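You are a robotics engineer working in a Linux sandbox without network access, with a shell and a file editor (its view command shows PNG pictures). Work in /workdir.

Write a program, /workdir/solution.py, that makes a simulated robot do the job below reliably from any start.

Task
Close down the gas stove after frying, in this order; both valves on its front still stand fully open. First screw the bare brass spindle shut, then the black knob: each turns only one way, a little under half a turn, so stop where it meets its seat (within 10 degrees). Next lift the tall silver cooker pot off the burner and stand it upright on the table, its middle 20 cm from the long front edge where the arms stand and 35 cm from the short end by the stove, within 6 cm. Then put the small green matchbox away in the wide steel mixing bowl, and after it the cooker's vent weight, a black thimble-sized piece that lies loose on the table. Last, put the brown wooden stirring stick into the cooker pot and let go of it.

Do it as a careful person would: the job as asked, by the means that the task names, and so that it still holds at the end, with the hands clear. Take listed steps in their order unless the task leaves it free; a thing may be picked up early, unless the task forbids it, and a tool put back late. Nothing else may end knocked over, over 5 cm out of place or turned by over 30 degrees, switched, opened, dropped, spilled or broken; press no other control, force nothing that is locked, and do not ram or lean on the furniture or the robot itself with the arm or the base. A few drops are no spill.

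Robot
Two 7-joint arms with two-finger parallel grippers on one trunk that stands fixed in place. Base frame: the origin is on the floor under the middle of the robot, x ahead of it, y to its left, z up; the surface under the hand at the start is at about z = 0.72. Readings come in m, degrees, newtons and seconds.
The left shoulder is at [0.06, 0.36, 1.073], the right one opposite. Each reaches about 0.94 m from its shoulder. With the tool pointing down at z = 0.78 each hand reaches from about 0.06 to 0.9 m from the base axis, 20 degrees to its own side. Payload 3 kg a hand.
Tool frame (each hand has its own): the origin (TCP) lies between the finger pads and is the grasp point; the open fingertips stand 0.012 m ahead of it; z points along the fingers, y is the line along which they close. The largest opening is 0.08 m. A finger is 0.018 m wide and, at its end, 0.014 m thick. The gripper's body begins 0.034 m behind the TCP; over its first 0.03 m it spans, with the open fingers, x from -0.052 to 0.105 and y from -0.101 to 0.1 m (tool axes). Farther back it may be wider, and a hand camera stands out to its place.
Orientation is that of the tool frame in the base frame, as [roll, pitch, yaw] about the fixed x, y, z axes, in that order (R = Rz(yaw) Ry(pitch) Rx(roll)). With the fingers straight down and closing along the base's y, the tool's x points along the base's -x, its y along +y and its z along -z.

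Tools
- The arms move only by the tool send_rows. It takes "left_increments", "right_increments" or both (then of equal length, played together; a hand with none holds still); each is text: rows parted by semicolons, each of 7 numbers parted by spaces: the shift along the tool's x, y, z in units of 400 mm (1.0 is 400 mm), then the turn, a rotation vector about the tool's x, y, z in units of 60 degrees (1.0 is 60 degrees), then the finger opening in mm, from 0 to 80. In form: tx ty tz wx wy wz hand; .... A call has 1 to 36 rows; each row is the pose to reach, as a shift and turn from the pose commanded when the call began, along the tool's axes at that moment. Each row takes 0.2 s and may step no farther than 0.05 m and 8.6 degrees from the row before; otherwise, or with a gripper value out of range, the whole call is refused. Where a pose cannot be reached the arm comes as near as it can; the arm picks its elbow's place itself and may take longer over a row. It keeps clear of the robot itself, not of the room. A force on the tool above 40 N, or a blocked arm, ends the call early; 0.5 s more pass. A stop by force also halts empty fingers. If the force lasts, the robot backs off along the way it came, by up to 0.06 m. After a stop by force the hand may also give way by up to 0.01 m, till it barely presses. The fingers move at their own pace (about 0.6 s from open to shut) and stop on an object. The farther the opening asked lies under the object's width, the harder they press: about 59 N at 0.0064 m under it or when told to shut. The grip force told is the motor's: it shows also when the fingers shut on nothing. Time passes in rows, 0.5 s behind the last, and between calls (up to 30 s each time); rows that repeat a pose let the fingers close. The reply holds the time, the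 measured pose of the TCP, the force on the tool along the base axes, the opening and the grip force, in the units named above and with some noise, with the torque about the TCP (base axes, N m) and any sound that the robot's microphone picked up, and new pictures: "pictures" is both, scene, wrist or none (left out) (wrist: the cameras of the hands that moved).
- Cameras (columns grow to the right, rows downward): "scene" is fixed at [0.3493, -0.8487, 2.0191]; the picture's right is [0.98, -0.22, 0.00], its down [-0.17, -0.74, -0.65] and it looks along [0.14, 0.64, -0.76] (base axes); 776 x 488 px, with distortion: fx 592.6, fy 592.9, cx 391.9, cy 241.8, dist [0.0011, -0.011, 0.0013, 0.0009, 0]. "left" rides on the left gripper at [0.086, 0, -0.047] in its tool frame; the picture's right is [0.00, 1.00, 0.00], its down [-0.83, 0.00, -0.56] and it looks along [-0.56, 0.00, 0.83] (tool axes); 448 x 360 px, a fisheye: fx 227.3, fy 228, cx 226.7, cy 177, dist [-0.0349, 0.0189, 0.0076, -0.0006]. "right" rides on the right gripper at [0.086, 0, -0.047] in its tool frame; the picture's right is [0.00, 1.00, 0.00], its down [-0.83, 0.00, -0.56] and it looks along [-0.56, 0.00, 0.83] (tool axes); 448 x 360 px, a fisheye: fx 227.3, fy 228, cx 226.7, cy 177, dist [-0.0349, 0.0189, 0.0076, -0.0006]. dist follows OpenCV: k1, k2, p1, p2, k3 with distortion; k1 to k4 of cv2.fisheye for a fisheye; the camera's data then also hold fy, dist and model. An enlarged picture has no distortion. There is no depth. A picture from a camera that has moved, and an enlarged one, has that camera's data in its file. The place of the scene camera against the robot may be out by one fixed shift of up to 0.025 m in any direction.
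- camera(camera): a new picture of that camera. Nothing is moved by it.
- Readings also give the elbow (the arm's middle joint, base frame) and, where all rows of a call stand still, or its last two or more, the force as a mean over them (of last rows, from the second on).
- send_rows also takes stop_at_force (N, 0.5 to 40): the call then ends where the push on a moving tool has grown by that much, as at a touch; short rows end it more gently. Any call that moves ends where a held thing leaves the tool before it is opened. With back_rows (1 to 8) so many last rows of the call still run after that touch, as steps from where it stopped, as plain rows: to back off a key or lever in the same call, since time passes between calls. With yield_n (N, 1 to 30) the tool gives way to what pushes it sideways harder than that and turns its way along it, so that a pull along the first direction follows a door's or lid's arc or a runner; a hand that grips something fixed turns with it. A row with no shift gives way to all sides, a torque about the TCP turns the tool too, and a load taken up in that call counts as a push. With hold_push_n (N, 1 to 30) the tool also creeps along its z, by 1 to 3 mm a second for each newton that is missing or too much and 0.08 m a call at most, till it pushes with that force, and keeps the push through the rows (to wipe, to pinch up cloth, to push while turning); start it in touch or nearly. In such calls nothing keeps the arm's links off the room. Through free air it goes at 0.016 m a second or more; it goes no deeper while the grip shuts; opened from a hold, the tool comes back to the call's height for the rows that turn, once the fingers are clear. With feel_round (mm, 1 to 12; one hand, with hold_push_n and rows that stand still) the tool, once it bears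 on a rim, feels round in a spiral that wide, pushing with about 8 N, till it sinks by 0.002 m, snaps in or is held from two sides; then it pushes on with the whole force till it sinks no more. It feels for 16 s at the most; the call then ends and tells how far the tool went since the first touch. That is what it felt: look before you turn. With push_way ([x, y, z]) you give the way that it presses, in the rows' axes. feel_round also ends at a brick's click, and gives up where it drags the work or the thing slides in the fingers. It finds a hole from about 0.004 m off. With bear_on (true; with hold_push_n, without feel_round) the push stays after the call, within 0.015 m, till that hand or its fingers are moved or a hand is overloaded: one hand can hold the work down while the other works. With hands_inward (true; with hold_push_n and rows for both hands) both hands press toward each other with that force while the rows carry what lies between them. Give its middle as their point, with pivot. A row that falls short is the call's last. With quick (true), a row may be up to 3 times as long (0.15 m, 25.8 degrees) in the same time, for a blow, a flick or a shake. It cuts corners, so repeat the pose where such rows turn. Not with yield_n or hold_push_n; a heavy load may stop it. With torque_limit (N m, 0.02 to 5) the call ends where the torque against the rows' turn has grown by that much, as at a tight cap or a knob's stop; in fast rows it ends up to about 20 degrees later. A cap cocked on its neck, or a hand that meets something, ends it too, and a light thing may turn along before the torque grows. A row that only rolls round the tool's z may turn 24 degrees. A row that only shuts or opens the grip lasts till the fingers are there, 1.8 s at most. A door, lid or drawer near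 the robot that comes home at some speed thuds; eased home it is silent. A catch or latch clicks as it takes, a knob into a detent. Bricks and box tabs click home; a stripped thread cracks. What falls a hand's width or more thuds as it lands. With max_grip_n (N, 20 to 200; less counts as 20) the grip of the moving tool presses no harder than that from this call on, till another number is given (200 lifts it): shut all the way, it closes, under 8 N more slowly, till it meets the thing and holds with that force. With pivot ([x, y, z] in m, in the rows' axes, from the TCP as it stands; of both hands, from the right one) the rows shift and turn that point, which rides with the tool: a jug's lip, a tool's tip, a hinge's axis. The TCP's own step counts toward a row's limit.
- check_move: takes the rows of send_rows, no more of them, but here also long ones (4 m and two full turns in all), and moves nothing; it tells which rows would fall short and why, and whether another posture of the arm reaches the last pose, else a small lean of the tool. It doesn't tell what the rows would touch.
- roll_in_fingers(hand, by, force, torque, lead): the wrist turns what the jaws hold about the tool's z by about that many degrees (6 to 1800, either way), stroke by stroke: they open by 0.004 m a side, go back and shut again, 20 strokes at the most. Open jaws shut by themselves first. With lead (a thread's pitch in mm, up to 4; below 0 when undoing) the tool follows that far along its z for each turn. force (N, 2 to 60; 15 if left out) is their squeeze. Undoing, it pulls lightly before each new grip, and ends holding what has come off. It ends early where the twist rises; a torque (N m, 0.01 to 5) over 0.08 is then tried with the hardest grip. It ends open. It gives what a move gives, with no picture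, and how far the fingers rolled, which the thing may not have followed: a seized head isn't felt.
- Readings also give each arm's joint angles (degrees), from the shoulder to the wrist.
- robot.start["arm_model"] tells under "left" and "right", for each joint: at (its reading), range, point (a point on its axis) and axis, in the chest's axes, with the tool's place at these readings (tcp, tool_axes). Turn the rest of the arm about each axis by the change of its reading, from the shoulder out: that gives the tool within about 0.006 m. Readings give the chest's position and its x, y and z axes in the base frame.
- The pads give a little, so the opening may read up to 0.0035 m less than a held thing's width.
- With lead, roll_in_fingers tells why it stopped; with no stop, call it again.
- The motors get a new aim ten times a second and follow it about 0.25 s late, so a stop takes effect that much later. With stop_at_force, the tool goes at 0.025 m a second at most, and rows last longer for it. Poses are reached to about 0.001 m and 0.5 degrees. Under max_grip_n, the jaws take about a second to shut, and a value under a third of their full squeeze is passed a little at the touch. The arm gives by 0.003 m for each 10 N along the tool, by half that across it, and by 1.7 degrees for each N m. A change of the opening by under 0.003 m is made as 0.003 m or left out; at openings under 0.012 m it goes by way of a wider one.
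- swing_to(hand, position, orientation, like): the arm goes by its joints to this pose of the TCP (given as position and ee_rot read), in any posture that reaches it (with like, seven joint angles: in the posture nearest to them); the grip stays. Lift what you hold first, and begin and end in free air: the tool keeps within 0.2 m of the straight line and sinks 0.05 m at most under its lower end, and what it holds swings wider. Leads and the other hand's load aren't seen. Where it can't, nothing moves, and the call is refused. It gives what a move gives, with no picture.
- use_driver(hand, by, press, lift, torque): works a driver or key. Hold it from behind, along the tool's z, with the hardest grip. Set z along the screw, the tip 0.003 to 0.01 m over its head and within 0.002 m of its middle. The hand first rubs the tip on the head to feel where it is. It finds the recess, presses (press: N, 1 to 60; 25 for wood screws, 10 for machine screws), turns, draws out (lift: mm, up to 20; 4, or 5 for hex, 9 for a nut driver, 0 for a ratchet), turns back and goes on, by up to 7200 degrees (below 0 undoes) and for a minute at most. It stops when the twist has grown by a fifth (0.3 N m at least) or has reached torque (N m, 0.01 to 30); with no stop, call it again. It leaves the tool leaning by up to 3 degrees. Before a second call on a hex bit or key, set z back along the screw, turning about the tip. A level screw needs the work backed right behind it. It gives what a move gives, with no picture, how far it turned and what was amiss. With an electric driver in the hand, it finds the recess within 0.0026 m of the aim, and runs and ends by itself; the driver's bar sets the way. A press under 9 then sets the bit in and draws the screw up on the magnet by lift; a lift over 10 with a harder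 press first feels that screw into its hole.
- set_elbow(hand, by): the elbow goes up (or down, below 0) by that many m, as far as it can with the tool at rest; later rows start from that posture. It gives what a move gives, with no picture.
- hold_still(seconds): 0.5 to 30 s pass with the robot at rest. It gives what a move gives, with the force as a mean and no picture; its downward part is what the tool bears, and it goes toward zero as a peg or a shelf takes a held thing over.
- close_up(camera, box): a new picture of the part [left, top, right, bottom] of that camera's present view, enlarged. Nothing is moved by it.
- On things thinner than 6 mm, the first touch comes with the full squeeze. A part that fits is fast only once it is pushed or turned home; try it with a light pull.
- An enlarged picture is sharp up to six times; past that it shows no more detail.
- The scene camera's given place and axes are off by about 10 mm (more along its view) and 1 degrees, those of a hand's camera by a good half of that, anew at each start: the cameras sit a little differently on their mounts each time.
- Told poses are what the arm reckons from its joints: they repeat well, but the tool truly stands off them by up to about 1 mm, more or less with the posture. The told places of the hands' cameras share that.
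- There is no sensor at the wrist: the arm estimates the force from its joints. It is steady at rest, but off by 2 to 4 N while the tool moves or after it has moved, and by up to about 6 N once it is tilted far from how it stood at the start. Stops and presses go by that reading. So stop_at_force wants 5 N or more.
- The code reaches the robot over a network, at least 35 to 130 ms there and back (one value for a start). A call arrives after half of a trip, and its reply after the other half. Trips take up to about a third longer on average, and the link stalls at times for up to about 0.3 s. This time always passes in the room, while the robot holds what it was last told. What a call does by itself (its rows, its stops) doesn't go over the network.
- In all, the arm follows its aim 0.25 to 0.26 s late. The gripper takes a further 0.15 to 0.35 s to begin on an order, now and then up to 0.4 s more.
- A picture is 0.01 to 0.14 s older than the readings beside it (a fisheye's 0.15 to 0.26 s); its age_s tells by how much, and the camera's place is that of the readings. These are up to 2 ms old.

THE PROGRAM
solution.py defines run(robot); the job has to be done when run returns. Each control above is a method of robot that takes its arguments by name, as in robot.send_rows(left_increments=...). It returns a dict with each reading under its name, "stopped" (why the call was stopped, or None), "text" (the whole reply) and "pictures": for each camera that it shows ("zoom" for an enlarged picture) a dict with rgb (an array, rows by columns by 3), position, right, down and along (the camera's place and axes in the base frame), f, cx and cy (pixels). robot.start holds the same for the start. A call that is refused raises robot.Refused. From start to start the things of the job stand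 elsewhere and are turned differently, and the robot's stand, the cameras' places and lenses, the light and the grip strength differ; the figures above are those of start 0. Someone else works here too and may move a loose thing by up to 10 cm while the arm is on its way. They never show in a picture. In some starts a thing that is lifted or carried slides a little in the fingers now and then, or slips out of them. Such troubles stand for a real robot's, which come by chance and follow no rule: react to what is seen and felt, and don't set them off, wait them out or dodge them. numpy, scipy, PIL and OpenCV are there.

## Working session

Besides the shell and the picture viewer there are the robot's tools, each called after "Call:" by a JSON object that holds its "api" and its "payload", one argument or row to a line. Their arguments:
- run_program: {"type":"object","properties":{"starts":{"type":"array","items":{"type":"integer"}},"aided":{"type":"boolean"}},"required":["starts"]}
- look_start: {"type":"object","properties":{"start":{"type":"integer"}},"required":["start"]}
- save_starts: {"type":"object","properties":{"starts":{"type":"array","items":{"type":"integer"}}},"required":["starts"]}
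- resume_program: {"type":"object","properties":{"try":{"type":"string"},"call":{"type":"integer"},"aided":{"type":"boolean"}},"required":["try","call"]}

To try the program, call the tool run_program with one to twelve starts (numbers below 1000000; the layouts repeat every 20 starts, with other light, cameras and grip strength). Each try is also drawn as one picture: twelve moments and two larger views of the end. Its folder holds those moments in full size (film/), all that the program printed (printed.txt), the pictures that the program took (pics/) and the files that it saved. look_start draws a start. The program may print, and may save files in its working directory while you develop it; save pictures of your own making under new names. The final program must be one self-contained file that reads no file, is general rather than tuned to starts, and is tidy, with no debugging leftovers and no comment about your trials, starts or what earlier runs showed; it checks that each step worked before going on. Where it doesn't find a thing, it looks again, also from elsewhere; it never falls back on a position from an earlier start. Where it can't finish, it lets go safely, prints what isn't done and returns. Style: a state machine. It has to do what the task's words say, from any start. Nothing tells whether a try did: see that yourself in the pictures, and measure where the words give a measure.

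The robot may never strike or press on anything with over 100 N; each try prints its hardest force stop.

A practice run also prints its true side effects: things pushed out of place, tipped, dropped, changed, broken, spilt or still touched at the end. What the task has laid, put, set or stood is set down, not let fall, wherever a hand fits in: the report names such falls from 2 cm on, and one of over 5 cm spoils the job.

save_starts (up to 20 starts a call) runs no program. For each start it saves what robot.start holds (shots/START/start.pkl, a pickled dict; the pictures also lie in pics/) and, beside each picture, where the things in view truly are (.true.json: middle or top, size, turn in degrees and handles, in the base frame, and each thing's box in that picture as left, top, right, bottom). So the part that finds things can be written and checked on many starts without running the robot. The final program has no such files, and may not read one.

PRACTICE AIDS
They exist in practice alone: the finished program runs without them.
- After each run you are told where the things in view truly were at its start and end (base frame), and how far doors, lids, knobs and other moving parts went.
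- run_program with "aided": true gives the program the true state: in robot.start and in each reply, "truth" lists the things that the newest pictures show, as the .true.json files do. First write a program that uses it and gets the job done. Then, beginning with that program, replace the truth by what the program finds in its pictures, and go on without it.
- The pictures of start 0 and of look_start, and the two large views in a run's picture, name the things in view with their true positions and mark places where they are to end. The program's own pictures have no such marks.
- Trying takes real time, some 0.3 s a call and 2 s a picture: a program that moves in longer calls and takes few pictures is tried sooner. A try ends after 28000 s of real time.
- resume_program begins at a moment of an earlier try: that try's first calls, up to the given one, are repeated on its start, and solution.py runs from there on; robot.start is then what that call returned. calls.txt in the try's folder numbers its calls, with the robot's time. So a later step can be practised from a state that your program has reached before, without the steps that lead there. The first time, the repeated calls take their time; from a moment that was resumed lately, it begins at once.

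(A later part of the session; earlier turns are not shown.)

```bash
cd /workdir && cat src/e_job.py
```

```text
# ---------------------------------------------------------------- the job

STEPS = {"spindle": "shut the brass spindle", "knob": "shut the black knob", "pot": "stand the pot on the table",
         "matchbox": "put the matchbox in the bowl", "weight": "put the vent weight in the bowl",
         "stick": "put the stick in the pot"}
GRIP_FORCES = {"matchbox": 20, "weight": 30, "stick": 30}
FINDERS = {"pot": find_pot, "bowl": find_bowl, "matchbox": find_matchbox, "stick": find_stick}
LOOKOUTS = {"pot": 0.24, "bowl": 0.18}                   # the camera's height over the rim
MOST_SETBACKS, MOST_VISITS = 8, 40


class Job:
    """The state machine: each state is a method that returns the name of the next one."""

    def __init__(self, robot):
        self.robot = robot
        self.left, self.right = self.arms = Arm(robot, "left"), Arm(robot, "right")
        self.kitchen = Kitchen()
        self.done = set()
        self.let_into_vessel = set()
        self.falls_short = {}
        self.slot = None
        self.spindle_turned = 0.0
        self.last_strokes = 0
        self.looks = 0

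    def run(self):
        state, visits, setbacks = "calibrate", Counter(), Counter()
        while state != "end" and setbacks[state] < MOST_SETBACKS and visits[state] < MOST_VISITS:
            visits[state] += 1
            try:
                log('STATE', state)  # dev
                state = getattr(self, state)()
            except (Setback, self.robot.Refused) as trouble:
                print(f"{state}: {trouble}")
                log("SETBACK", state, trouble)  # dev
                setbacks[state] += 1
                self.back_off()
        self.let_go()
        for step, words in STEPS.items():
            if step not in self.done:
                print("not done:", words)

    # -- the states

    def calibrate(self):
        """Learn how the hand cameras sit, from pictures of the fingers."""
        for arm in (self.right, self.left):
            arm.park()
            arm.open(WIDEST)
            position, axes = arm.pose
            view = arm.look()
            mount = fit_mount({finger: arm.enlarge(view, position + axes @ [0.003, finger * 0.05, 0], least=110)
                               for finger in (-1, 1)})
            if mount is None:
                arm.move(position, turn(Z, 15) @ axes)
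                raise Setback(f"the {arm.side} fingers do not show clearly")
            arm.mount = mount
        return "survey"

    def survey(self):
        """Find the table's edges, the valves, the loose things and what else stands about."""
        kitchen, wide, front, tour = self.kitchen, [], [], []
        shift = self.next_shift()
        for arm in (self.right, self.left):
            self.use(arm)
            wide.append(arm.look_from(np.array([0.36, 0.22 * arm.sign, 1.22]) + shift, downward(0, 20)))
            front.append(arm.look_from(np.array([0.42, 0.12 * arm.sign, 1.12]) + shift, downward(0, -5)))
        kitchen.corner = find_table_corner(wide)
        pairs = find_valves(front)
        if kitchen.corner is None or not pairs:
            raise Setback("the table's corner or the valves are not seen")
        kitchen.valves = dict(zip(("spindle", "knob"), pairs[0]))
        kitchen.stove_front = np.mean(pairs[0], axis=0)[0] - 0.022
        log('corner', kitchen.corner, kitchen.valves)  # dev
        self.search(SIZES.keys() | {"bowl"}, tour)
        kitchen.map_clutter(wide + front + tour)
        __import__('pickle').dump({**kitchen.__dict__, 'things': {k: tuple(v) for k, v in kitchen.things.items()}, 'floor': 0, 'heights': kitchen.heights.astype('f2')}, open('kitchen.pkl', 'wb'))  # dev
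        return "spindle"

    def spindle(self):
        """Turn the spindle in short strokes until its slot shows that it has met the seat."""
        arm = self.use(self.left)
        arm.open(0.024)
        tip = self.measure_valve(arm, "spindle", find_slot, SPINDLE_LENGTH).point
        clear = spindle_pose(tip, 10, 0.027)
        arm.travel(*clear)
        self.read_slot(arm, tip)
        idle = 0
        while idle < (1 if self.spindle_turned > VALVE_TRAVEL - 6 else 1 + len(EDGE_SHIFTS)):
            if idle == 0:
                self.pinch_spindle(arm, tip, np.clip(VALVE_TRAVEL + 8 - self.spindle_turned, 14, 40))
            else:
                self.press_spindle(arm, tip + PANEL_UP * EDGE_SHIFTS[idle - 1])
            arm.move(*clear, step=0.015, jaws=24, rest=3)
            idle = idle + 1 if self.read_slot(arm, tip) < 4 else 0
            log('spindle', idle, self.spindle_turned)  # dev
        if self.spindle_turned < VALVE_TRAVEL - 15:
            raise Setback("the spindle does not turn any further")
        self.kitchen.valves["spindle"] = tip - PANEL_OUT * SPINDLE_LENGTH
        self.done.add("spindle")
        return "knob"

    def knob(self):
        """Push the knob's fin round until it bears on the seat and its pointer stands up."""
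        arm = self.use(self.right)
        arm.shut()
        for _ in range(5):
            mark = self.measure_valve(arm, "knob", find_pointer, FIN_TOP)
            angle = wrap(mark.angle - VALVE_TRAVEL / 2, 180) + VALVE_TRAVEL / 2
            pivot = mark.point - PANEL_OUT * FIN_TOP - dial(angle) * POINTER_RADIUS
            log('knob', angle, pivot)  # dev
            if abs(angle) < 5:
                self.kitchen.valves["knob"] = pivot
                self.done.add("knob")
                return "make_room"
            self.push_knob(arm, pivot, angle)
        raise Setback("the knob is not shut yet")

    def make_room(self):
        """Lay aside what is in the pot's way, or what the pot would hem in."""
        kitchen = self.kitchen
        self.search({"bowl", "stick", "weight"} - {arm.holds for arm in self.arms})
        spot, room = pot_spot(kitchen, ("stick", "weight"))
        if room < 0.003:
            raise Setback("there is no room for the pot")
        for name in ("stick", "weight"):
            later = {**kitchen.things, "pot": Thing(spot, 0.0)}
            if self.holder(name) or self.in_the_way(name, later):
                arm = self.holder(name) or self.take(name, dict.fromkeys(self.arms, 0.0), anywhere=True)
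                self.lay_aside(arm, later, [arm])
        return "pot"

    def pot(self):
        """Carry the pot by its rim to its place, and set it down by feel."""
        arm = self.use(self.left)
        if not arm.holds:
            self.take_pot(arm)
        spot, _ = pot_spot(self.kitchen, ())
        axes = arm.aim[1]
        goal = spot - axes @ arm.load.points[0]
        arm.move(at_height(goal, max(arm.aim[0][2], goal[2] + 0.04)), step=0.02)
        arm.move(goal + Z * 0.03, step=0.015)
        arm.feel_to(goal + Z * 0.006, force=12)
        while arm.force[2] < -3.5 and arm.holds:
            if arm.aim[0][2] < goal[2] - 0.02:
                raise Setback("the pot does not come down on the table")
            arm.follow([(arm.aim[0] - Z * 0.0012, axes)], rest=1)
            log('pot down', arm.aim[0][2] - goal[2], arm.force)  # dev
        if not arm.holds:
            raise Setback("the pot has left the fingers")
        arm.open(0.05)
        arm.move(goal + Z * 0.14, step=0.02)
        pot = self.look_at_pot(arm, spot)
        if pot is None or apart(pot.centre, spot) > 0.015:
            raise Setback("the pot does not stand at its place")
        self.done.add("pot")
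        return "matchbox"

    def matchbox(self):
        return "weight" if self.put("matchbox", "bowl") else "matchbox"

    def weight(self):
        return "stick" if self.put("weight", "bowl") else "weight"

    def stick(self):
        return "review" if self.put("stick", "pot") else "stick"

    def review(self):
        """Make sure that the pot has stayed at its place."""
        if apart(self.kitchen.things["pot"].centre, self.kitchen.pot_goal) > POT_TOLERANCE:
            self.done.remove("pot")
            return "pot"
        return "end"

    # -- looking

    def next_shift(self):
        """A change of the viewpoint, another one each time."""
        self.looks += 1
        return level(self.looks * 137) * 0.04 * (self.looks > 1)

    def search(self, names, tour=None):
        """Look over the table from one place after another until all these things are found.

        With a list for tour, all places are visited and the views are added to it.
        """
        kitchen, missing = self.kitchen, set(names)
        x = kitchen.stove_front - 0.05
        places = {self.left: [(0.36, 0.22, 20), (x, kitchen.corner[1] - 0.1, 8), (x, kitchen.corner[1] - 0.35, 8)],
                  self.right: [(0.36, -0.25, 20), (x, kitchen.corner[1] - 0.55, 8), (x, kitchen.corner[1] - 0.8, 8)]}
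        shift = self.next_shift()
        for name in names:
            kitchen.things.pop(name, None)
        for arm, (x, y, pitch) in ((arm, places[arm][stop]) for stop in range(3) for arm in self.arms):
            if not missing and tour is None:
                break
            view = self.use(arm).look_from(np.array([x, y, 1.2]) + shift, downward(0, pitch))
            middle = np.array([kitchen.corner[0] + 0.22, y, TABLE_Z])
            missing -= {name for name in sorted(missing) if self.spot(arm, view, name, middle, (0.27, 0.42))}
            if tour is not None:
                tour.append(view)
        if missing:
            raise NotFound(f"not found: {', '.join(sorted(missing))}")

    def spot(self, arm, view, name, near, reach):
        """Look for a thing in a view, and note where it is; returns it, or None."""
        kitchen = self.kitchen
        if name == "weight":
            spots = [point for point, _ in dark_spots(view, near, reach) if kitchen.may_lie(name, point)]
            found = (weight for point in spots[:8] for weight in find_weight(arm.enlarge(view, cube(point, 0.025)), point))
        else:
            found = FINDERS[name](view, near, reach)
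        thing = next((thing for thing in found if kitchen.may_lie(name, thing.centre)), None)
        log('spot', arm.side, name, thing and (thing.centre, round(thing.heading)), {'weight': getattr(find_weight, 'score', 0), 'bowl': getattr(find_rim, 'score', 0), 'pot': getattr(find_rim, 'score', 0)}.get(name, ''))  # dev
        if thing is not None:
            kitchen.things[name] = thing
        return thing

    def stays(self, arm, name):
        """Whether a last look from close by shows a thing where it was seen before."""
        thing, view = self.kitchen.things[name], arm.look()
        if name == "stick":
            line = thing.centre + level(thing.heading) * np.linspace(-0.5, 0.5, 101)[:, None] * STICK_SIZE[0]
            middle = line[view.shows(line)].mean(axis=0)
            log('stays', [apart(bar.centre, middle) for bar, _ in brown_bars(view, thing.centre, 0.16)])  # dev
            return any(apart(bar.centre, middle) < 0.01 for bar, _ in brown_bars(view, thing.centre, 0.16))
        seen = self.spot(arm, view, name, thing.centre, 0.03)
        self.kitchen.things[name] = thing
        log('stays', seen and apart(seen.centre, thing.centre))  # dev
        return seen is not None and apart(seen.centre, thing.centre) < 0.007

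    def lies_in(self, name, vessel):
        """Whether a view from above shows a thing inside a vessel."""
        kitchen, centre = self.kitchen, self.kitchen.things[vessel].centre
        arm = self.use(min(self.arms, key=lambda arm: apart(arm.aim[0], centre)))
        place = centre + self.next_shift() / 2
        view = arm.look_from(place + Z * LOOKOUTS[vessel], downward(arm.easy_yaw(place), 15))
        if not self.spot(arm, view, vessel, centre, 0.12):
            self.search({vessel})
            return False
        centre = kitchen.things[vessel].centre
        if name == "stick":
            found = [bar for bar, length in brown_bars(view, centre - Z * 0.08, 0.12) if length > 0.08]
        elif name == "matchbox":
            found = find_matchbox(view, centre, 0.05)
        else:
            floor = at_height(centre, BOWL_FLOOR)
            found = black_in_bowl(view, centre) or find_weight(arm.enlarge(view, cube(floor, 0.055)), floor, 0.045)
        found = [thing for thing in found if apart(thing.centre, centre) < VESSELS[vessel].floor]
        log('lies_in', name, [(t.centre - centre, round(t.heading)) for t in found])  # dev
        if found and name == "matchbox":
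            kitchen.box_in_bowl = Thing(found[0].centre - centre, found[0].heading)
        return bool(found)

    def measure_valve(self, arm, name, finder, height):
        """The mark on a valve, seen from two sides."""
        foot, origins, marks = self.kitchen.valves[name], [], []
        near, shift = foot + PANEL_OUT * (height - 0.008), self.next_shift() / 3
        for side in (1, -1):
            place = foot + turn(Y, 8) @ PANEL_OUT * 0.21 + Y * 0.06 * side * arm.sign + shift
            view = arm.enlarge(arm.look_from(place, facing_panel(0, 38, 0)), cube(near, 0.02))
            origins.append(view.position)
            marks.append(finder(view, near, 0.025))
        if None in marks:
            raise Setback(f"the {name} is not seen")
        point, miss = triangulate(origins, [mark.point - origin for mark, origin in zip(marks, origins)])
        log('valve', name, point, miss, [mark.angle for mark in marks])  # dev
        if miss > 0.002 or abs((point - foot) @ PANEL_OUT - height) > 0.025:
            raise Setback(f"the two views of the {name} disagree")
        return Mark(point, marks[0].angle + wrap(marks[1].angle - marks[0].angle, 180) / 2)

    def read_slot(self, arm, tip):
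        """How far the spindle has turned since its slot was last read."""
        view = arm.look()
        mark = find_slot(arm.enlarge(view, tip), tip, 0.006)
        if mark is None:
            raise Setback("the spindle's slot is not seen")
        moved = 0.0 if self.slot is None else wrap(self.slot - mark.angle - 45, 180) + 45
        self.slot = mark.angle
        self.spindle_turned += moved
        return moved

    def look_at_pot(self, arm, near):
        """The pot, seen from over its near side; it stands on the burner or on the table."""
        view = arm.look_from(near + [-0.17, 0, 0.24], downward(0, 0))
        pot = next(iter(find_rim(view, near, 0.14, POT_MOUTH)), None)
        log('pot', pot, find_rim.score)  # dev
        if pot is not None:
            self.kitchen.things["pot"] = pot
        return pot

    # -- handling

    def use(self, arm):
        """Get the other arm out of this one's way."""
        (self.right if arm is self.left else self.left).park()
        return arm

    def holder(self, name):
        return next((arm for arm in self.arms if arm.holds == name), None)

    def in_the_way(self, name, later):
        """Whether a thing lies where the pot will stand, or so near that no hand would get at it."""
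        thing, spot = self.kitchen.things[name], later["pot"].centre
        if side_gap(name, thing, spot) < POT_RADIUS + 0.02:
            return True
        if apart(thing.centre, spot) > 0.3:
            return False
        ways = grasps(self.kitchen, dict.fromkeys(self.arms, 0.0), name, things=later)
        log('room', name, ways and ways[0][0])  # dev
        return not ways or ways[0][0] > 1.5

    def pinch_spindle(self, arm, tip, stroke):
        """One stroke with the spindle between the pads."""
        if arm.feel_to(spindle_pose(tip, 10, -0.003)[0], force=10) > 0.004:
            raise Setback("the fingers do not get round the spindle")
        arm.shut()
        if arm.opening < 0.003:
            raise Setback("the fingers missed the spindle")
        arm.follow([spindle_pose(tip, 10 - stroke * part, -0.003) for part in np.linspace(0.125, 1, 8)])
        arm.open(0.024)

    def press_spindle(self, arm, tip):
        """One short stroke with a finger's edge pressed on the spindle's end."""
        arm.shut()
        arm.move(*spindle_pose(tip, 10, 0.005, FINGER_EDGE), step=0.015)
        angle, depth = 10, 0.0
        for _ in range(24):
            stopped = arm.follow([spindle_pose(tip, angle, -depth, FINGER_EDGE)], step=0.002, rest=1)
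            position, axes = arm.pose
            slid_off = (tip - position - axes @ FINGER_EDGE) @ PANEL_OUT > 0.007
            if stopped or slid_off or angle < -10:
                break
            lack = EDGE_PRESS - np.linalg.norm(arm.force)
            depth += lack / ARM_STIFFNESS + 0.0002 * (lack > 2)
            angle -= 3 * (lack <= 2)
        log('  press', angle, depth, stopped, arm.force, np.array([PANEL_UP, PANEL_OUT, Y]) @ (position + axes @ FINGER_EDGE - tip) * 1000)  # dev
        arm.follow([spindle_pose(tip, angle, 0.01, FINGER_EDGE)], step=0.005)

    def push_knob(self, arm, pivot, angle):
        """One stroke on the knob's fin; the arm's give tells how hard the knob resists."""
        stroke, end = (0, 53) if angle > 75 else (1, 0)
        position, axes = push_pose(pivot, stroke, angle, lead=-0.005)
        arm.travel(position - axes[:, 2] * 0.06, axes)
        arm.move(position - axes[:, 2] * 0.025)
        if arm.feel_to(position, force=10) > 0.004:
            raise Setback("the fingers do not get behind the knob's fin")
        most = min(0.012 + 0.002 * self.last_strokes, 0.018)
        self.last_strokes += stroke
        lead, aimed, idle = 0.005, angle, 0
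        for _ in range(16):
            start, aimed = min(angle, aimed), max(angle - 15, end)
            if arm.follow([push_pose(pivot, stroke, part, lead) for part in np.linspace(start, aimed, 4)[1:]], step=0.004):
                break
            before = angle
            angle = min(np.arange(aimed - 20, aimed + 45),
                        key=lambda part: abs((arm.pose[0] - push_pose(pivot, stroke, part)[0]) @ dial(part + 90)))
            give = (arm.pose[0] - arm.aim[0]) @ dial(angle + 90)
            idle = idle + 1 if before - angle < 2 else 0
            log('  push', aimed, angle, round(give * 1000, 1), round(np.linalg.norm(arm.force)), 'lead', lead, 'oab', np.array([PANEL_OUT, dial(angle), dial(angle + 90)]) @ (arm.pose[0] - arm.aim[0]) * 1000, np.array([PANEL_OUT, dial(angle), dial(angle + 90)]) @ arm.force)  # dev
            if idle >= (1 if angle < -3 else 4) or stroke == 0 and angle < end + 5:
                break
            lead = np.clip(give + 0.002 * (aimed == 0), 0.003, most)
        position, axes = push_pose(pivot, stroke, angle, lead=-0.004)
        arm.follow([(position, axes), (position - axes[:, 2] * 0.06, axes)], step=0.01)

    def take_pot(self, arm):
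        """Grip the pot's rim on the near side and lift it clear."""
        kitchen = self.kitchen
        near = at_height(kitchen.valves["spindle"] + X * 0.15, TABLE_Z + BURNER_HEIGHT + POT_HEIGHT)
        pot = self.look_at_pot(arm, kitchen.things["pot"].centre if "pot" in kitchen.things else near)
        if pot is None:
            kitchen.things.pop("pot", None)
            raise Setback("the pot is not seen")
        axes = downward(-90)
        hold = pot.centre - X * (POT_MOUTH + 0.002) - Z * 0.024
        arm.travel(hold + Z * 0.06, axes, jaws=50)
        if arm.feel_to(hold, force=10) > 0.004:
            raise Setback("the fingers do not get over the pot's rim")
        arm.shut()
        arm.load = Load("pot", np.array([axes.T @ (pot.centre - hold)]), 0.004)
        if not arm.holds:
            raise Setback("the fingers missed the pot's rim")
        arm.move(hold + Z * 0.06, step=0.006, within=0.008)
        log('pot up', arm.force, arm.opening)  # dev

    def put(self, name, vessel):
        """Take the next step toward having a thing in a vessel; returns whether it is in there."""
        kitchen, arm = self.kitchen, self.holder(name)
        if name in self.done:
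            return True
        if vessel not in kitchen.things:
            self.search({vessel})
        elif arm:
            if not self.lower_into(arm, vessel):
                self.falls_short[name] = arm
                self.lay_aside(arm, kitchen.things, self.arms)
        elif name in kitchen.things:
            over = kitchen.things[vessel].centre
            self.take(name, {arm: min(arm.strain(over, downward(arm.easy_yaw(over))), 2)
                             + 5 * (arm is self.falls_short.get(name)) for arm in self.arms})
        elif self.lies_in(name, vessel) or self.lies_in(name, vessel) or not self.is_still_out(name):
            self.done.add(name)
        return name in self.done

    def is_still_out(self, name):
        """Search the table for a thing that does not show in its vessel."""
        try:
            self.search({name})
        except NotFound:
            if name not in self.let_into_vessel:
                raise
            print(f"the {name} was let go in its vessel and is not on the table, but it does not show")
            return False
        return True

    def take(self, name, arms, anywhere=False):
        """Pick a small thing up from the table; returns the arm that holds it."""
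        arm, position, axes, width, opening = self.come_over(name, arms, anywhere)
        short = arm.feel_to(position, force=9)
        log('down', short, arm.force)  # dev
        if short > 0.005:
            self.kitchen.blocked.append(axes)
            raise Setback(f"the fingers do not get down to the {name}")
        self.kitchen.blocked.clear()
        if name == "stick":
            arm.touch_down()
        arm.shut(GRIP_FORCES[name])
        log('shut', arm.opening, width, arm.force)  # dev
        if abs(arm.opening - width) > 0.007:
            arm.open(opening)
            raise Setback(f"the fingers missed the {name}")
        position, axes = arm.pose
        arm.load = Load(name, (thing_points(name, self.kitchen.things.pop(name)) - position) @ axes, width)
        self.let_into_vessel.discard(name)
        arm.move(arm.aim[0] + Z * 0.04, step=0.008)
        arm.look()  # dev
        return arm

    def come_over(self, name, arms, anywhere):
        """Bring open fingers just over a thing, seeing it again on the way; returns the grasp."""
        kitchen = self.kitchen

        def hover(grasp):
            return lookout(thing.centre, grasp.axes, 0.27) if name == "stick" else (grasp.position + Z * 0.14, grasp.axes)

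        def reached(grasp):
            down = [(grasp.position + Z * lift, grasp.axes) for lift in (0.14, 0, 0.2)]
            return self.use(grasp.arm).reaches(grasp.arm.way_to(*hover(grasp)) + down)

        for attempt in range(7):
            thing = kitchen.things[name]
            ways = grasps(kitchen, arms, name, anywhere)
            grasp = first_that(reached, ways)
            if grasp is None:
                self.search({name, "bowl"})
                raise Setback(f"no hand gets at the {name}")
            log('grasp', name, grasp.arm.side, grasp.position, [(round(c, 2), g.arm.side[0], g is grasp) for c, g in ways[:3]], round(heading(-grasp.axes[:, 0])), round(math.degrees(math.asin(grasp.axes[2, 0]))))  # dev
            arm = grasp.arm
            arm.travel(*hover(grasp), jaws=grasp.opening * 1000)
            seen = self.spot(arm, arm.look(), name, thing.centre, 0.12)
            if seen is None:
                self.search({name})
                continue
            swing = wrap(seen.heading - thing.heading, 180)
            if apart(seen.centre, thing.centre) > (0.012 if attempt else 0.003) or abs(swing) > 8:
                continue
            position = seen.centre + turn(Z, swing) @ (grasp.position - thing.centre)
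            arm.move(position + Z * 0.14, turn(Z, swing) @ grasp.axes)
            if arm.feel_to(position + Z * 0.06, force=12, rest=1) > 0.005:
                kitchen.blocked.append(grasp.axes)
                raise Setback(f"something is in the way above the {name}")
            if attempt >= 4 or self.stays(arm, name):
                return grasp._replace(position=position, axes=arm.aim[1])
        raise Setback(f"the {name} is not seen from close by")

    def round_pot(self, start, end):
        """Points that lead round the pot, so that nothing can fall into it on the way."""
        pot = self.kitchen.things.get("pot")
        line = np.linspace(start, end, 30)
        if pot is None or radius_from(pot.centre, line).min() > POT_RADIUS + 0.02:
            return []
        first, last = (heading(point - pot.centre) for point in (start, end))
        return [pot.centre + level(angle) * (POT_RADIUS + 0.04) for angle in np.linspace(first, last, 6)[1:-1]]

    def lower_into(self, arm, vessel):
        """Bring the held thing over a vessel, see that again, lower the thing into it and let go.

        Returns False if this arm does not get into the vessel.
        """
        kitchen, name = self.kitchen, arm.holds
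        places, over, near = (places_in_pot, 0.2, 0.13) if vessel == "pot" else (places_in_bowl, 0.1, 0.06)

        def hover(pose):
            return lookout(kitchen.things[vessel].centre, downward(heading(pose[1][:, 1]) - 90), LOOKOUTS[vessel])

        def reached(pose):
            return self.use(arm).reaches(arm.way_to(*hover(pose)) + [(pose[0] + Z * over, pose[1]), pose])

        for attempt in range(6):
            known = kitchen.things[vessel]
            ranked = places(kitchen, arm)
            pose = first_that(reached, ranked)
            if pose is None:
                return False
            position, axes = pose
            log('place', name, position, [round(c, 2) for c, p in ranked if p is pose], round(heading(-axes[:, 0])), round(math.degrees(math.asin(axes[2, 0]))))  # dev
            arm.travel(*hover(pose), self.round_pot(arm.aim[0], position) if vessel == "bowl" else (), step=0.025, within=0.008)
            seen = self.spot(arm, arm.look(), vessel, known.centre, 0.12)
            if seen is None:
                self.search({vessel})
            elif apart(seen.centre, known.centre) < 0.012:
                position = position + seen.centre - known.centre
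                arm.move(position + Z * over, axes, step=0.02)
                arm.move(position + Z * near, step=0.02)
                if vessel == "pot" or attempt >= 3 or self.stays(arm, vessel):
                    break
        else:
            raise Setback(f"the {vessel} does not stay where it is")
        short = arm.feel_to(position, force=9)
        log('lowered', short, arm.force, arm.opening)  # dev
        if not arm.holds:
            raise Setback(f"the {name} has left the fingers")
        if short > 0.015:
            kitchen.blocked.append(axes)
            raise Setback(f"the {name} does not go down into the {vessel}")
        kitchen.blocked.clear()
        arm.open(arm.opening + RELEASE)
        self.let_into_vessel.add(name)
        arm.move(position + Z * over, step=0.015)
        return True

    def lay_aside(self, arm, things, reachers):
        """Lay the held thing on a free part of the table."""
        kitchen, name = self.kitchen, arm.holds
        pose = first_that(lambda pose: self.use(arm).reaches(arm.way_to(*pose)), free_places(kitchen, arm, things, reachers))
        if pose is None:
            raise Setback(f"there is no free place for the {name}")
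        position, axes = pose
        log('aside', name, position, round(heading(-axes[:, 0])))  # dev
        arm.travel(position + Z * 0.03, axes, step=0.025)
        arm.feel_to(position, force=9)
        if not arm.holds:
            raise Setback(f"the {name} has left the fingers")
        kitchen.things[name], _, _ = outline(position + arm.load.points @ axes.T)
        arm.open(arm.opening + RELEASE)
        arm.move(position + Z * 0.2, step=0.025)
        if not self.spot(arm, arm.look(), name, kitchen.things[name].centre, 0.12):
            self.search({name})

    # -- when something has gone wrong

    def back_off(self):
        """Free the hands from whatever they touch and raise them; a load stays in its hand."""
        for arm in self.arms:
            position, axes = arm.pose
            arm.aim = position, axes
            if position[2] > 1.1:
                continue
            if not arm.holds and arm.jaws == 0 and arm.opening > 0.002:
                arm.open(arm.opening + 0.016)
            away = Z if arm.holds else -axes[:, 2]
            arm.follow([(position + away * 0.04, axes), (position + away * 0.04 + Z * 0.05, axes)], step=0.01)

    def let_go(self):
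        """Set down whatever a hand still holds, and get the hands clear."""
        for arm in self.arms:
            try:
                if arm.holds == "pot":
                    arm.feel_to(at_height(arm.aim[0], TABLE_Z), force=12)
                    arm.open(0.05)
                elif arm.holds:
                    self.lay_aside(arm, self.kitchen.things, [arm])
                arm.park()
            except (Setback, self.robot.Refused) as trouble:
                print(trouble)


def run(robot):
    Job(robot).run()
```

```bash
cd /workdir && cat src/b3_things.py src/b4_room.py; cat dev/rv.py
```

```text
# ---------------------------------------------------------------- things seen from above

POT_HEIGHT, POT_MOUTH, POT_RADIUS, BURNER_HEIGHT = 0.135, 0.096, 0.11, 0.125
BOWL_HEIGHT, BOWL_RIM, BOWL_RADIUS, BOWL_FLOOR = 0.062, 0.071, 0.074, TABLE_Z + 0.004
BOX_SIZE = (0.05, 0.036, 0.015)
WEIGHT_SIZE = (0.019, 0.019, 0.018)
STICK_SIZE = (0.2, 0.024, 0.009)

Thing = namedtuple("Thing", "centre heading")     # the middle of its top, and the way its length runs


class Plan:
    """A view laid out on a level grid around a point: rows along x, columns along y."""

    def __init__(self, view, middle, reach, grain):
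        along_x, along_y = (np.arange(-half, half, grain) for half in np.broadcast_to(reach, 2))
        self.points = middle + along_x[:, None, None] * X + along_y[:, None] * Y
        self.grain = grain
        self.seen = view.shows(self.points)
        rgb = view.sample(self.points).astype(np.float32) + 4
        usual = np.median(rgb[self.seen], axis=0) if self.seen.any() else np.ones(3, np.float32)
        self.rgb = np.where(self.seen[..., None], rgb / usual, np.float32(1))
        self.light = np.log(self.rgb.mean(axis=-1))

    def lookup(self, image, points):
        """The values of an image on this grid under some points."""
        cells = np.round((points - self.points[0, 0])[..., :2] / self.grain).astype(int)
        cells = np.clip(cells, 0, np.subtract(image.shape, 1))
        return image[cells[..., 0], cells[..., 1]]

    def smooth(self, image, width):
        return cv2.GaussianBlur(np.float32(image), (0, 0), width / self.grain)

    def peaks(self, score, least, spacing):
        """The points of the local maxima over least with their scores, best first."""
        tops = (score == maximum_filter(score, round(spacing / self.grain))) & (score > least) & self.seen
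        return sorted(zip(self.points[tops], score[tops]), key=lambda peak: -peak[1])

    def around(self, image, radius, count=12):
        """The values on a circle round every point."""
        steps = [np.round(level(angle)[:2] * radius / self.grain).astype(int) for angle in np.arange(count) * 360 / count]
        return np.stack([np.roll(image, step, (0, 1)) for step in steps])

    def patches(self, mask, gap):
        """The points of each connected part of a mask, across gaps up to this wide."""
        mask = mask & self.seen
        joined = cv2.dilate(mask.astype(np.uint8), np.ones((round(gap / self.grain) + 1,) * 2, np.uint8))
        parts, _ = label(joined)
        sizes = np.bincount(parts[mask])
        return [self.points[mask & (parts == part)] for part in np.argsort(-sizes)[:12] if sizes[part] > 8]


def first_edge(places, steps, least, window):
    """The first place with a step in brightness that is over least and the largest in its window."""
    edges = (steps == maximum_filter(steps, window)) & (steps > least)
    return places[edges][0] if edges.any() else None


def find_table_corner(views):
    """The corner where the table's front edge meets its short end, or None; the last view is near that end."""
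    steps = []
    for view in views:
        plan = Plan(view, np.array([0.25, 0.7 * view.position[1], TABLE_Z]), (0.19, 0.28), 0.002)
        light = plan.smooth(plan.light, 0.002)
        steps.append(np.abs(np.median(light[6:] - light[:-6], axis=1)))
    front = first_edge(plan.points[3:-3, 0, 0][::-1], np.mean(steps, axis=0)[::-1], 0.1, 25)
    if front is None:
        return None
    plan = Plan(views[-1], np.array([front + 0.2, 0.45, TABLE_Z]), (0.19, 0.22), 0.002)
    light = plan.smooth(plan.light, 0.002)
    steps = np.percentile(np.abs(light[:, 6:] - light[:, :-6]), 35, axis=0)
    end = first_edge(plan.points[0, 3:-3, 1], steps, max(0.08, 0.3 * steps.max()), 5)
    return None if end is None else np.array([front, end, TABLE_Z])


def find_valves(views):
    """Pairs of dark discs side by side on the stove's front, best first, the left one first."""
    middle = np.array([0.7, 0.1, TABLE_Z + VALVE_HEIGHT + 0.004])
    plans = [Plan(view, middle, (0.2, 0.45), 0.002) for view in views]
    darkness = sum(np.percentile(plan.around(plan.smooth(plan.light, 0.003), 0.038), 15, axis=0)
                   - plan.smooth(plan.light, 0.009) for plan in plans) / len(plans)
    discs = plans[0].peaks(darkness, 0.12, 0.05)[:8]
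    pairs = [(min(one, other), left, right) for left, one in discs for right, other in discs
             if abs(left[0] - right[0]) < 0.02 and 0.3 < left[1] - right[1] < 0.43]
    return [(left, right) for _, left, right in sorted(pairs, key=lambda pair: -pair[0])]


def find_rim(view, near, reach, radius):
    """The level circles of this radius at the height of near, best first."""
    grain = max(0.001, np.max(reach) / 200)
    plan = Plan(view, near, np.add(reach, radius + 0.01), grain)
    slope_x, slope_y = np.gradient(plan.smooth(plan.light, grain), grain)
    slope = (slope_x + 1j * slope_y) * cv2.erode(plan.seen.astype(np.uint8), np.ones((7, 7), np.uint8))
    edges = slope ** 2 / (np.abs(slope) ** 2 + 20.0 ** 2)
    span = np.arange(-round(radius / grain) - 5, round(radius / grain) + 6) * grain
    spoke = span[:, None] + 1j * span
    ring = np.exp(-0.5 * ((np.abs(spoke) - radius) / 0.0015) ** 2)
    kernel = ring / ring.sum() * np.exp(2j * np.angle(spoke))
    score = sum(cv2.filter2D(part(edges), -1, part(kernel), borderType=cv2.BORDER_CONSTANT)
                for part in (np.real, np.imag))
    find_rim.score = [round(float(s), 2) for p, s in plan.peaks(score, 0.1, 0.04)[:3]]  # dev
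    return [Thing(point, 0.0) for point, _ in plan.peaks(score, 0.3, 0.02)]


def find_pot(view, near, reach):
    """The pot as it stands on the table."""
    return find_rim(view, at_height(near, TABLE_Z + POT_HEIGHT), reach, POT_MOUTH)


def find_bowl(view, near, reach):
    return find_rim(view, at_height(near, TABLE_Z + BOWL_HEIGHT), reach, BOWL_RIM)


def outline(points):
    """The smallest rectangle round some points: as a Thing, and its length and width."""
    middle, (first, second), angle = cv2.minAreaRect(points[:, :2].astype(np.float32))
    return Thing(at_height(middle, points[0, 2]), angle + 90 * (second > first)), max(first, second), min(first, second)


def find_matchbox(view, near, reach):
    """Whatever looks like the matchbox's green label."""
    plan = Plan(view, at_height(near, TABLE_Z + BOX_SIZE[2]), np.add(reach, 0.03), max(0.0005, np.max(reach) / 300))
    red, green, blue = cv2.split(plan.smooth(plan.rgb, plan.grain))
    boxes = map(outline, plan.patches((green > 1.2 * red) & (green > 1.02 * blue) & (green < 1.6 * blue), 0.004))
    return [box for box, length, width in boxes if 0.032 < length < 0.056 and 0.02 < width < 0.042]


def brown_bars(view, middle, reach):
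    """Narrow brown things at the height of middle, with their lengths; their headings run to the wider end."""
    plan = Plan(view, middle, reach, max(0.001, np.max(reach) / 400))
    red, green, blue = cv2.split(plan.smooth(plan.rgb, plan.grain))
    brown = (red > 1.18 * green + 0.03) & (green > blue)
    for points in plan.patches(binary_opening(brown, np.ones((6, 6))), 0.004):
        mean = points.mean(axis=0)
        way = np.linalg.svd(points - mean, full_matrices=False)[2][0]
        along, across = (points - mean) @ way, (points - mean) @ np.cross(Z, way)
        halfway = (along.max() + along.min()) / 2
        if across.std() < 0.009:
            yield Thing(mean + way * halfway, heading(way if halfway < 0 else -way)), np.ptp(along)


def find_stick(view, near, reach):
    """Whatever has the stick's colour and length."""
    bars = brown_bars(view, at_height(near, TABLE_Z + 0.006), np.add(reach, 0.11))
    return [bar for bar, length in bars if abs(length - STICK_SIZE[0]) < 0.025]


def dark_spots(view, near, reach):
    """Points where something of the weight's size is darker than the table round it, best first."""
    plan = Plan(view, at_height(near, TABLE_Z + 0.01), np.add(reach, 0.03), max(0.001, np.max(reach) / 300))
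    ring, middle = plan.around(plan.smooth(plan.light, 0.002), 0.021, 16), plan.smooth(plan.light, 0.005)
    alone, crowded = (np.minimum(low, 0.2) - middle - (high - low) - np.maximum(high - 0.3, 0)
                      for low, high in (np.percentile(ring, shares, axis=0) for shares in ((5, 80), (20, 60))))
    return plan.peaks(np.maximum(alone, crowded / 8), 0.01, 0.03)


def black_in_bowl(view, centre):
    """Whatever is of the weight's size and much darker than the bowl's floor round it."""
    plan = Plan(view, at_height(centre, BOWL_FLOOR + 0.01), 0.07, 0.001)
    ring = np.percentile(plan.around(plan.smooth(plan.light, 0.001), 0.014, 16), 25, axis=0)
    darkness = (ring - plan.smooth(plan.light, 0.004)) * (radius_from(centre, plan.points) < 0.045)
    black_in_bowl.score = darkness.max()  # dev
    return [Thing(point, 0.0) for point, _ in plan.peaks(darkness, 0.6, 0.02)]


def find_weight(view, near, reach=0.015):
    """Whatever looks like the standing vent weight in an enlarged picture: a dark ring round a black bore."""
    plan = Plan(view, at_height(near, TABLE_Z + WEIGHT_SIZE[2]), np.add(reach, 0.025), 0.0004)
    light, close = plan.smooth(plan.light, 0.0006), radius_from(near, plan.points) < reach
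    bore, ring, body, table = (np.percentile(plan.around(light, radius), share, axis=0)
                               for radius, share in ((0.0025, 70), (0.0058, 20), (0.0075, 60), (0.018, 50)))
    score = plan.smooth(np.where((body < table) & close, ring - bore, 0), 0.0006)
    find_weight.score = [round(float(s), 2) for p, s in plan.peaks(score, 0.2, 0.02)[:3]]  # dev
    return [Thing(point, 0.0) for point, _ in plan.peaks(score, 0.55, 0.02)]


# ---------------------------------------------------------------- room for the hand

def block(xs, ys, zs, spacing=0.007):
    """Points on the faces of a box."""
    spans = [np.linspace(low, high, math.ceil(abs(high - low) / spacing) + 1) for low, high in (xs, ys, zs)]
    points = np.stack(np.meshgrid(*spans, indexing="ij"), -1)
    inner = np.zeros(points.shape[:3], bool)
    inner[1:-1, 1:-1, 1:-1] = True
    return points[~inner]


def cube(middle, half):
    """The corners of a cube."""
    return middle + block(*[(-half, half)] * 3, spacing=1)


HAND_BODY = np.vstack([block((-0.018, 0.018), (-0.102, 0.102), (-0.034, -0.034)),
                       block((-0.022, 0.022), (-0.102, 0.102), (-0.042, -0.042)),
                       block((-0.031, 0.031), (-0.102, 0.102), (-0.060, -0.100), 0.016),
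                       block((-0.052, -0.030), (-0.014, 0.014), (-0.043, -0.078), 0.012),
                       block((0.073, 0.107), (-0.013, 0.013), (-0.040, -0.073), 0.012),
                       block((-0.040, 0.040), (-0.040, 0.040), (-0.110, -0.170), 0.03)])
FINGER = np.vstack([block((-0.009, 0.009), (0.0, 0.015), (0.012, -0.006)),
                    block((-0.010, 0.010), (0.010, 0.026), (-0.018, -0.030), 0.01)])


def hand_points(opening):
    """Points on the gripper, in the tool frame."""
    finger = FINGER + Y * opening / 2
    return np.vstack([HAND_BODY, finger, finger * [1, -1, 1]])


Vessel = namedtuple("Vessel", "floor mouth radius")      # its radii: inside below, inside above, outside
VESSELS = {"pot": Vessel(0.088, 0.095, POT_RADIUS), "bowl": Vessel(0.047, 0.070, BOWL_RADIUS)}
SIZES = {"matchbox": BOX_SIZE, "weight": WEIGHT_SIZE, "stick": STICK_SIZE}


def side_gap(name, thing, points):
    """How far points are from a thing, seen from above."""
    if name in VESSELS:
        return radius_from(thing.centre, points) - VESSELS[name].radius
    local = np.abs((points - thing.centre) @ turn(Z, thing.heading))[..., :2] - np.divide(SIZES[name][:2], 2)
    return np.linalg.norm(np.maximum(local, 0), axis=-1) + np.minimum(local.max(axis=-1), 0)


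def thing_points(name, thing):
    """Points on a small thing that lies on the table."""
    length, width, height = SIZES[name]
    return thing.centre + block((-length / 2, length / 2), (-width / 2, width / 2), (-height, 0), 0.012) \
        @ turn(Z, thing.heading).T


def lift_over_wall(name, thing, points, margin):
    """How much higher points must be to stay off the wall of a vessel."""
    floor, mouth, outside = VESSELS[name]
    radius, rim = radius_from(thing.centre, points), thing.centre[2]
    wall = np.interp(radius + margin, [floor, mouth], [TABLE_Z, rim + margin])
    return (wall - points[:, 2])[radius < outside + margin].max(initial=0.0)


class Kitchen:
    """What is known of the table, the stove and the things."""

    def __init__(self):
        self.corner = None
        self.stove_front = None
        self.valves = {}
        self.things = {}
        self.box_in_bowl = None          # counted from the bowl's middle
        self.floor = self.heights = self.spare = None
        self.blocked = []                # how the tool was turned when it met something on its way down

    @property
    def pot_goal(self):
        return at_height(self.corner + [POT_FROM_FRONT, -POT_FROM_END, 0], TABLE_Z + POT_HEIGHT)

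    def on_table(self, points, margin):
        return ((points[..., 0] > self.corner[0] + margin) & (points[..., 1] < self.corner[1] - margin)
                & (points[..., 0] < self.stove_front - margin))

    def may_lie(self, name, point):
        """Whether a thing can lie at a point: on the table, and not where another one is."""
        return self.on_table(point, -0.012) and point[0] < self.stove_front - 0.02 and all(
            side_gap(other, thing, point) > 0 for other, thing in self.things.items() if other != name)

    def stove_gap(self, points):
        """The distances from the stove: its leaning panel, the two valves and the cooktop over the knob."""
        spindle, knob = self.valves["spindle"], self.valves["knob"]
        ahead, above = self.stove_front - points[:, 0], points[:, 2] - STOVE_TOP
        panel = np.max([ahead, above, (points - spindle) @ PANEL_OUT], axis=0)
        cooktop = np.max([ahead, above, points[:, 1] - (spindle[1] + knob[1]) / 2], axis=0)
        valves = [np.linalg.norm(points - foot - PANEL_OUT * 0.008, axis=1) - radius
                  for foot, radius in ((spindle, 0.016), (knob, 0.028))]
        return np.min([panel, cooktop, *valves], axis=0)

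    def gap(self, points, without=(), things=None):
        """The least distance of points from the stove and the things of the job."""
        gaps = [self.stove_gap(points).min()]
        for name, thing in (things or self.things).items():
            if name not in without:
                gaps.append(np.maximum(side_gap(name, thing, points), points[:, 2] - thing.centre[2]).min())
        return min(gaps)

    def bare_table(self, plan):
        """Where a view shows the open table top."""
        tint = np.ptp(np.log(plan.smooth(plan.rgb, 0.003)), axis=-1)
        rough = np.hypot(*np.gradient(plan.light))
        odd = ((tint > 0.3) | (rough > 0.13) | (plan.light > 0.55) | (plan.light < -1.15)) & self.on_table(plan.points, 0.02)
        odd = binary_closing(odd, np.ones((5, 5)))
        shown = plan.seen & (plan.points[..., 0] < self.stove_front - 0.025)
        parts, _ = label(shown & ~binary_opening(odd, np.ones((2, 2))))
        largest = np.bincount(parts[parts > 0], minlength=2).argmax()
        return shown & ~binary_opening((parts != largest) & shown, np.ones((3, 3)))

    def map_clutter(self, views):
        """Note how high other things may stand on the table: nothing is on a line of sight to its bare top."""
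        plans = [Plan(view, np.array([0.5, -0.1, TABLE_Z]), (0.4, 0.75), 0.004) for view in views]
        bare = [self.bare_table(plan) for plan in plans]
        self.floor = plans[0]
        self.heights = np.zeros(self.floor.seen.shape)
        for height in np.arange(0.01, CLUTTER_HEIGHT, 0.01):
            points = self.floor.points + Z * height
            free = [self.floor.lookup(mask, view.position + (points - view.position) * above / (above - height))
                    for view, mask in zip(views, bare) for above in [view.position[2] - TABLE_Z]]
            self.heights[~np.any(free, axis=0)] = height
        for name, thing in self.things.items():
            self.heights[side_gap(name, thing, self.floor.points) < (0.025 if name in VESSELS else 0.008)] = 0
        self.heights[~self.on_table(self.floor.points, 0.025)] = 0
        self.spare = distance_transform_edt(self.heights < 0.025) * self.floor.grain

    def was_blocked(self, axes):
        return sum(angle_between(axes, other) < 25 for other in self.blocked)

    def clutter(self, points):
        """The cost of having these points so deep in the other things on the table, or so close to them."""
        steps = np.array([level(angle) * 0.012 for angle in range(0, 360, 90)])
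        heights = self.floor.lookup(self.heights, points + steps[:, None])
        return np.sqrt(np.sum(np.clip(TABLE_Z + heights - points[:, 2], 0, 0.04) / 0.16))


exec(''.join(open(f).read() for f in sorted(__import__('glob').glob('/workdir/src/[a-d]*.py'))))
import glob,json,os,pickle,sys
exec('def montage'+open('/workdir/dev/ds.py').read().split('def montage')[1].split('def mounts')[0])
def raw(f):
    j=json.load(open(f[:-4]+'.json')); j['rgb']=cv2.imread(f)[:,:,::-1].copy(); return j
class Run:
    def __init__(s,d):
        s.d=d if '/' in d else glob.glob(f'/workdir/runs/{d}')[0]; s.f={}; s.hand={}; h=None
        for f in sorted(glob.glob(s.d+'/pics/*.png'),key=lambda f:int(os.path.basename(f).split('_')[0])):
            n,c=os.path.basename(f)[:-4].split('_'); n=int(n)
            if n==0: continue
            h=c if c!='zoom' else h; s.f[n]=f; s.hand[n]=h
        s.mount={}
        for h in('left','right'):
            z=[n for n in s.f if s.hand[n]==h and 'zoom' in s.f[n]][:2]
            s.mount[h]=fit_mount({k:View(raw(s.f[n])) for k,n in zip((-1,1),z)})
    def __getitem__(s,n): return View(raw(s.f[n]),s.mount[s.hand[n]])
    def wide(s): return [n for n in s.f if 'zoom' not in s.f[n]]
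def hull(K): return cv2.applyColorMap((K.heights/0.14*255).astype(np.uint8),cv2.COLORMAP_TURBO)[::-1,::-1,::-1][55:150,30:330]
def kitchen(run,remap=True):
    R=Run(run); d=pickle.load(open(R.d+'/kitchen.pkl','rb')); K=Kitchen(); K.__dict__.update({k:d[k] for k in('corner','stove_front','valves')})
    K.things={k:Thing(*v) for k,v in d['things'].items()}
    if remap: K.map_clutter([R[n] for n in [n for n in R.wide() if n>12][:10]])
    return K
def fake_arms():
    from types import SimpleNamespace as NS
    st=pickle.load(open('/workdir/shots/0/start.pkl','rb')); return [Arm(NS(start=st),s) for s in('left','right')]
def yp(axes): return round(heading(-axes[:,0])),round(math.degrees(math.asin(axes[2,0])))
```

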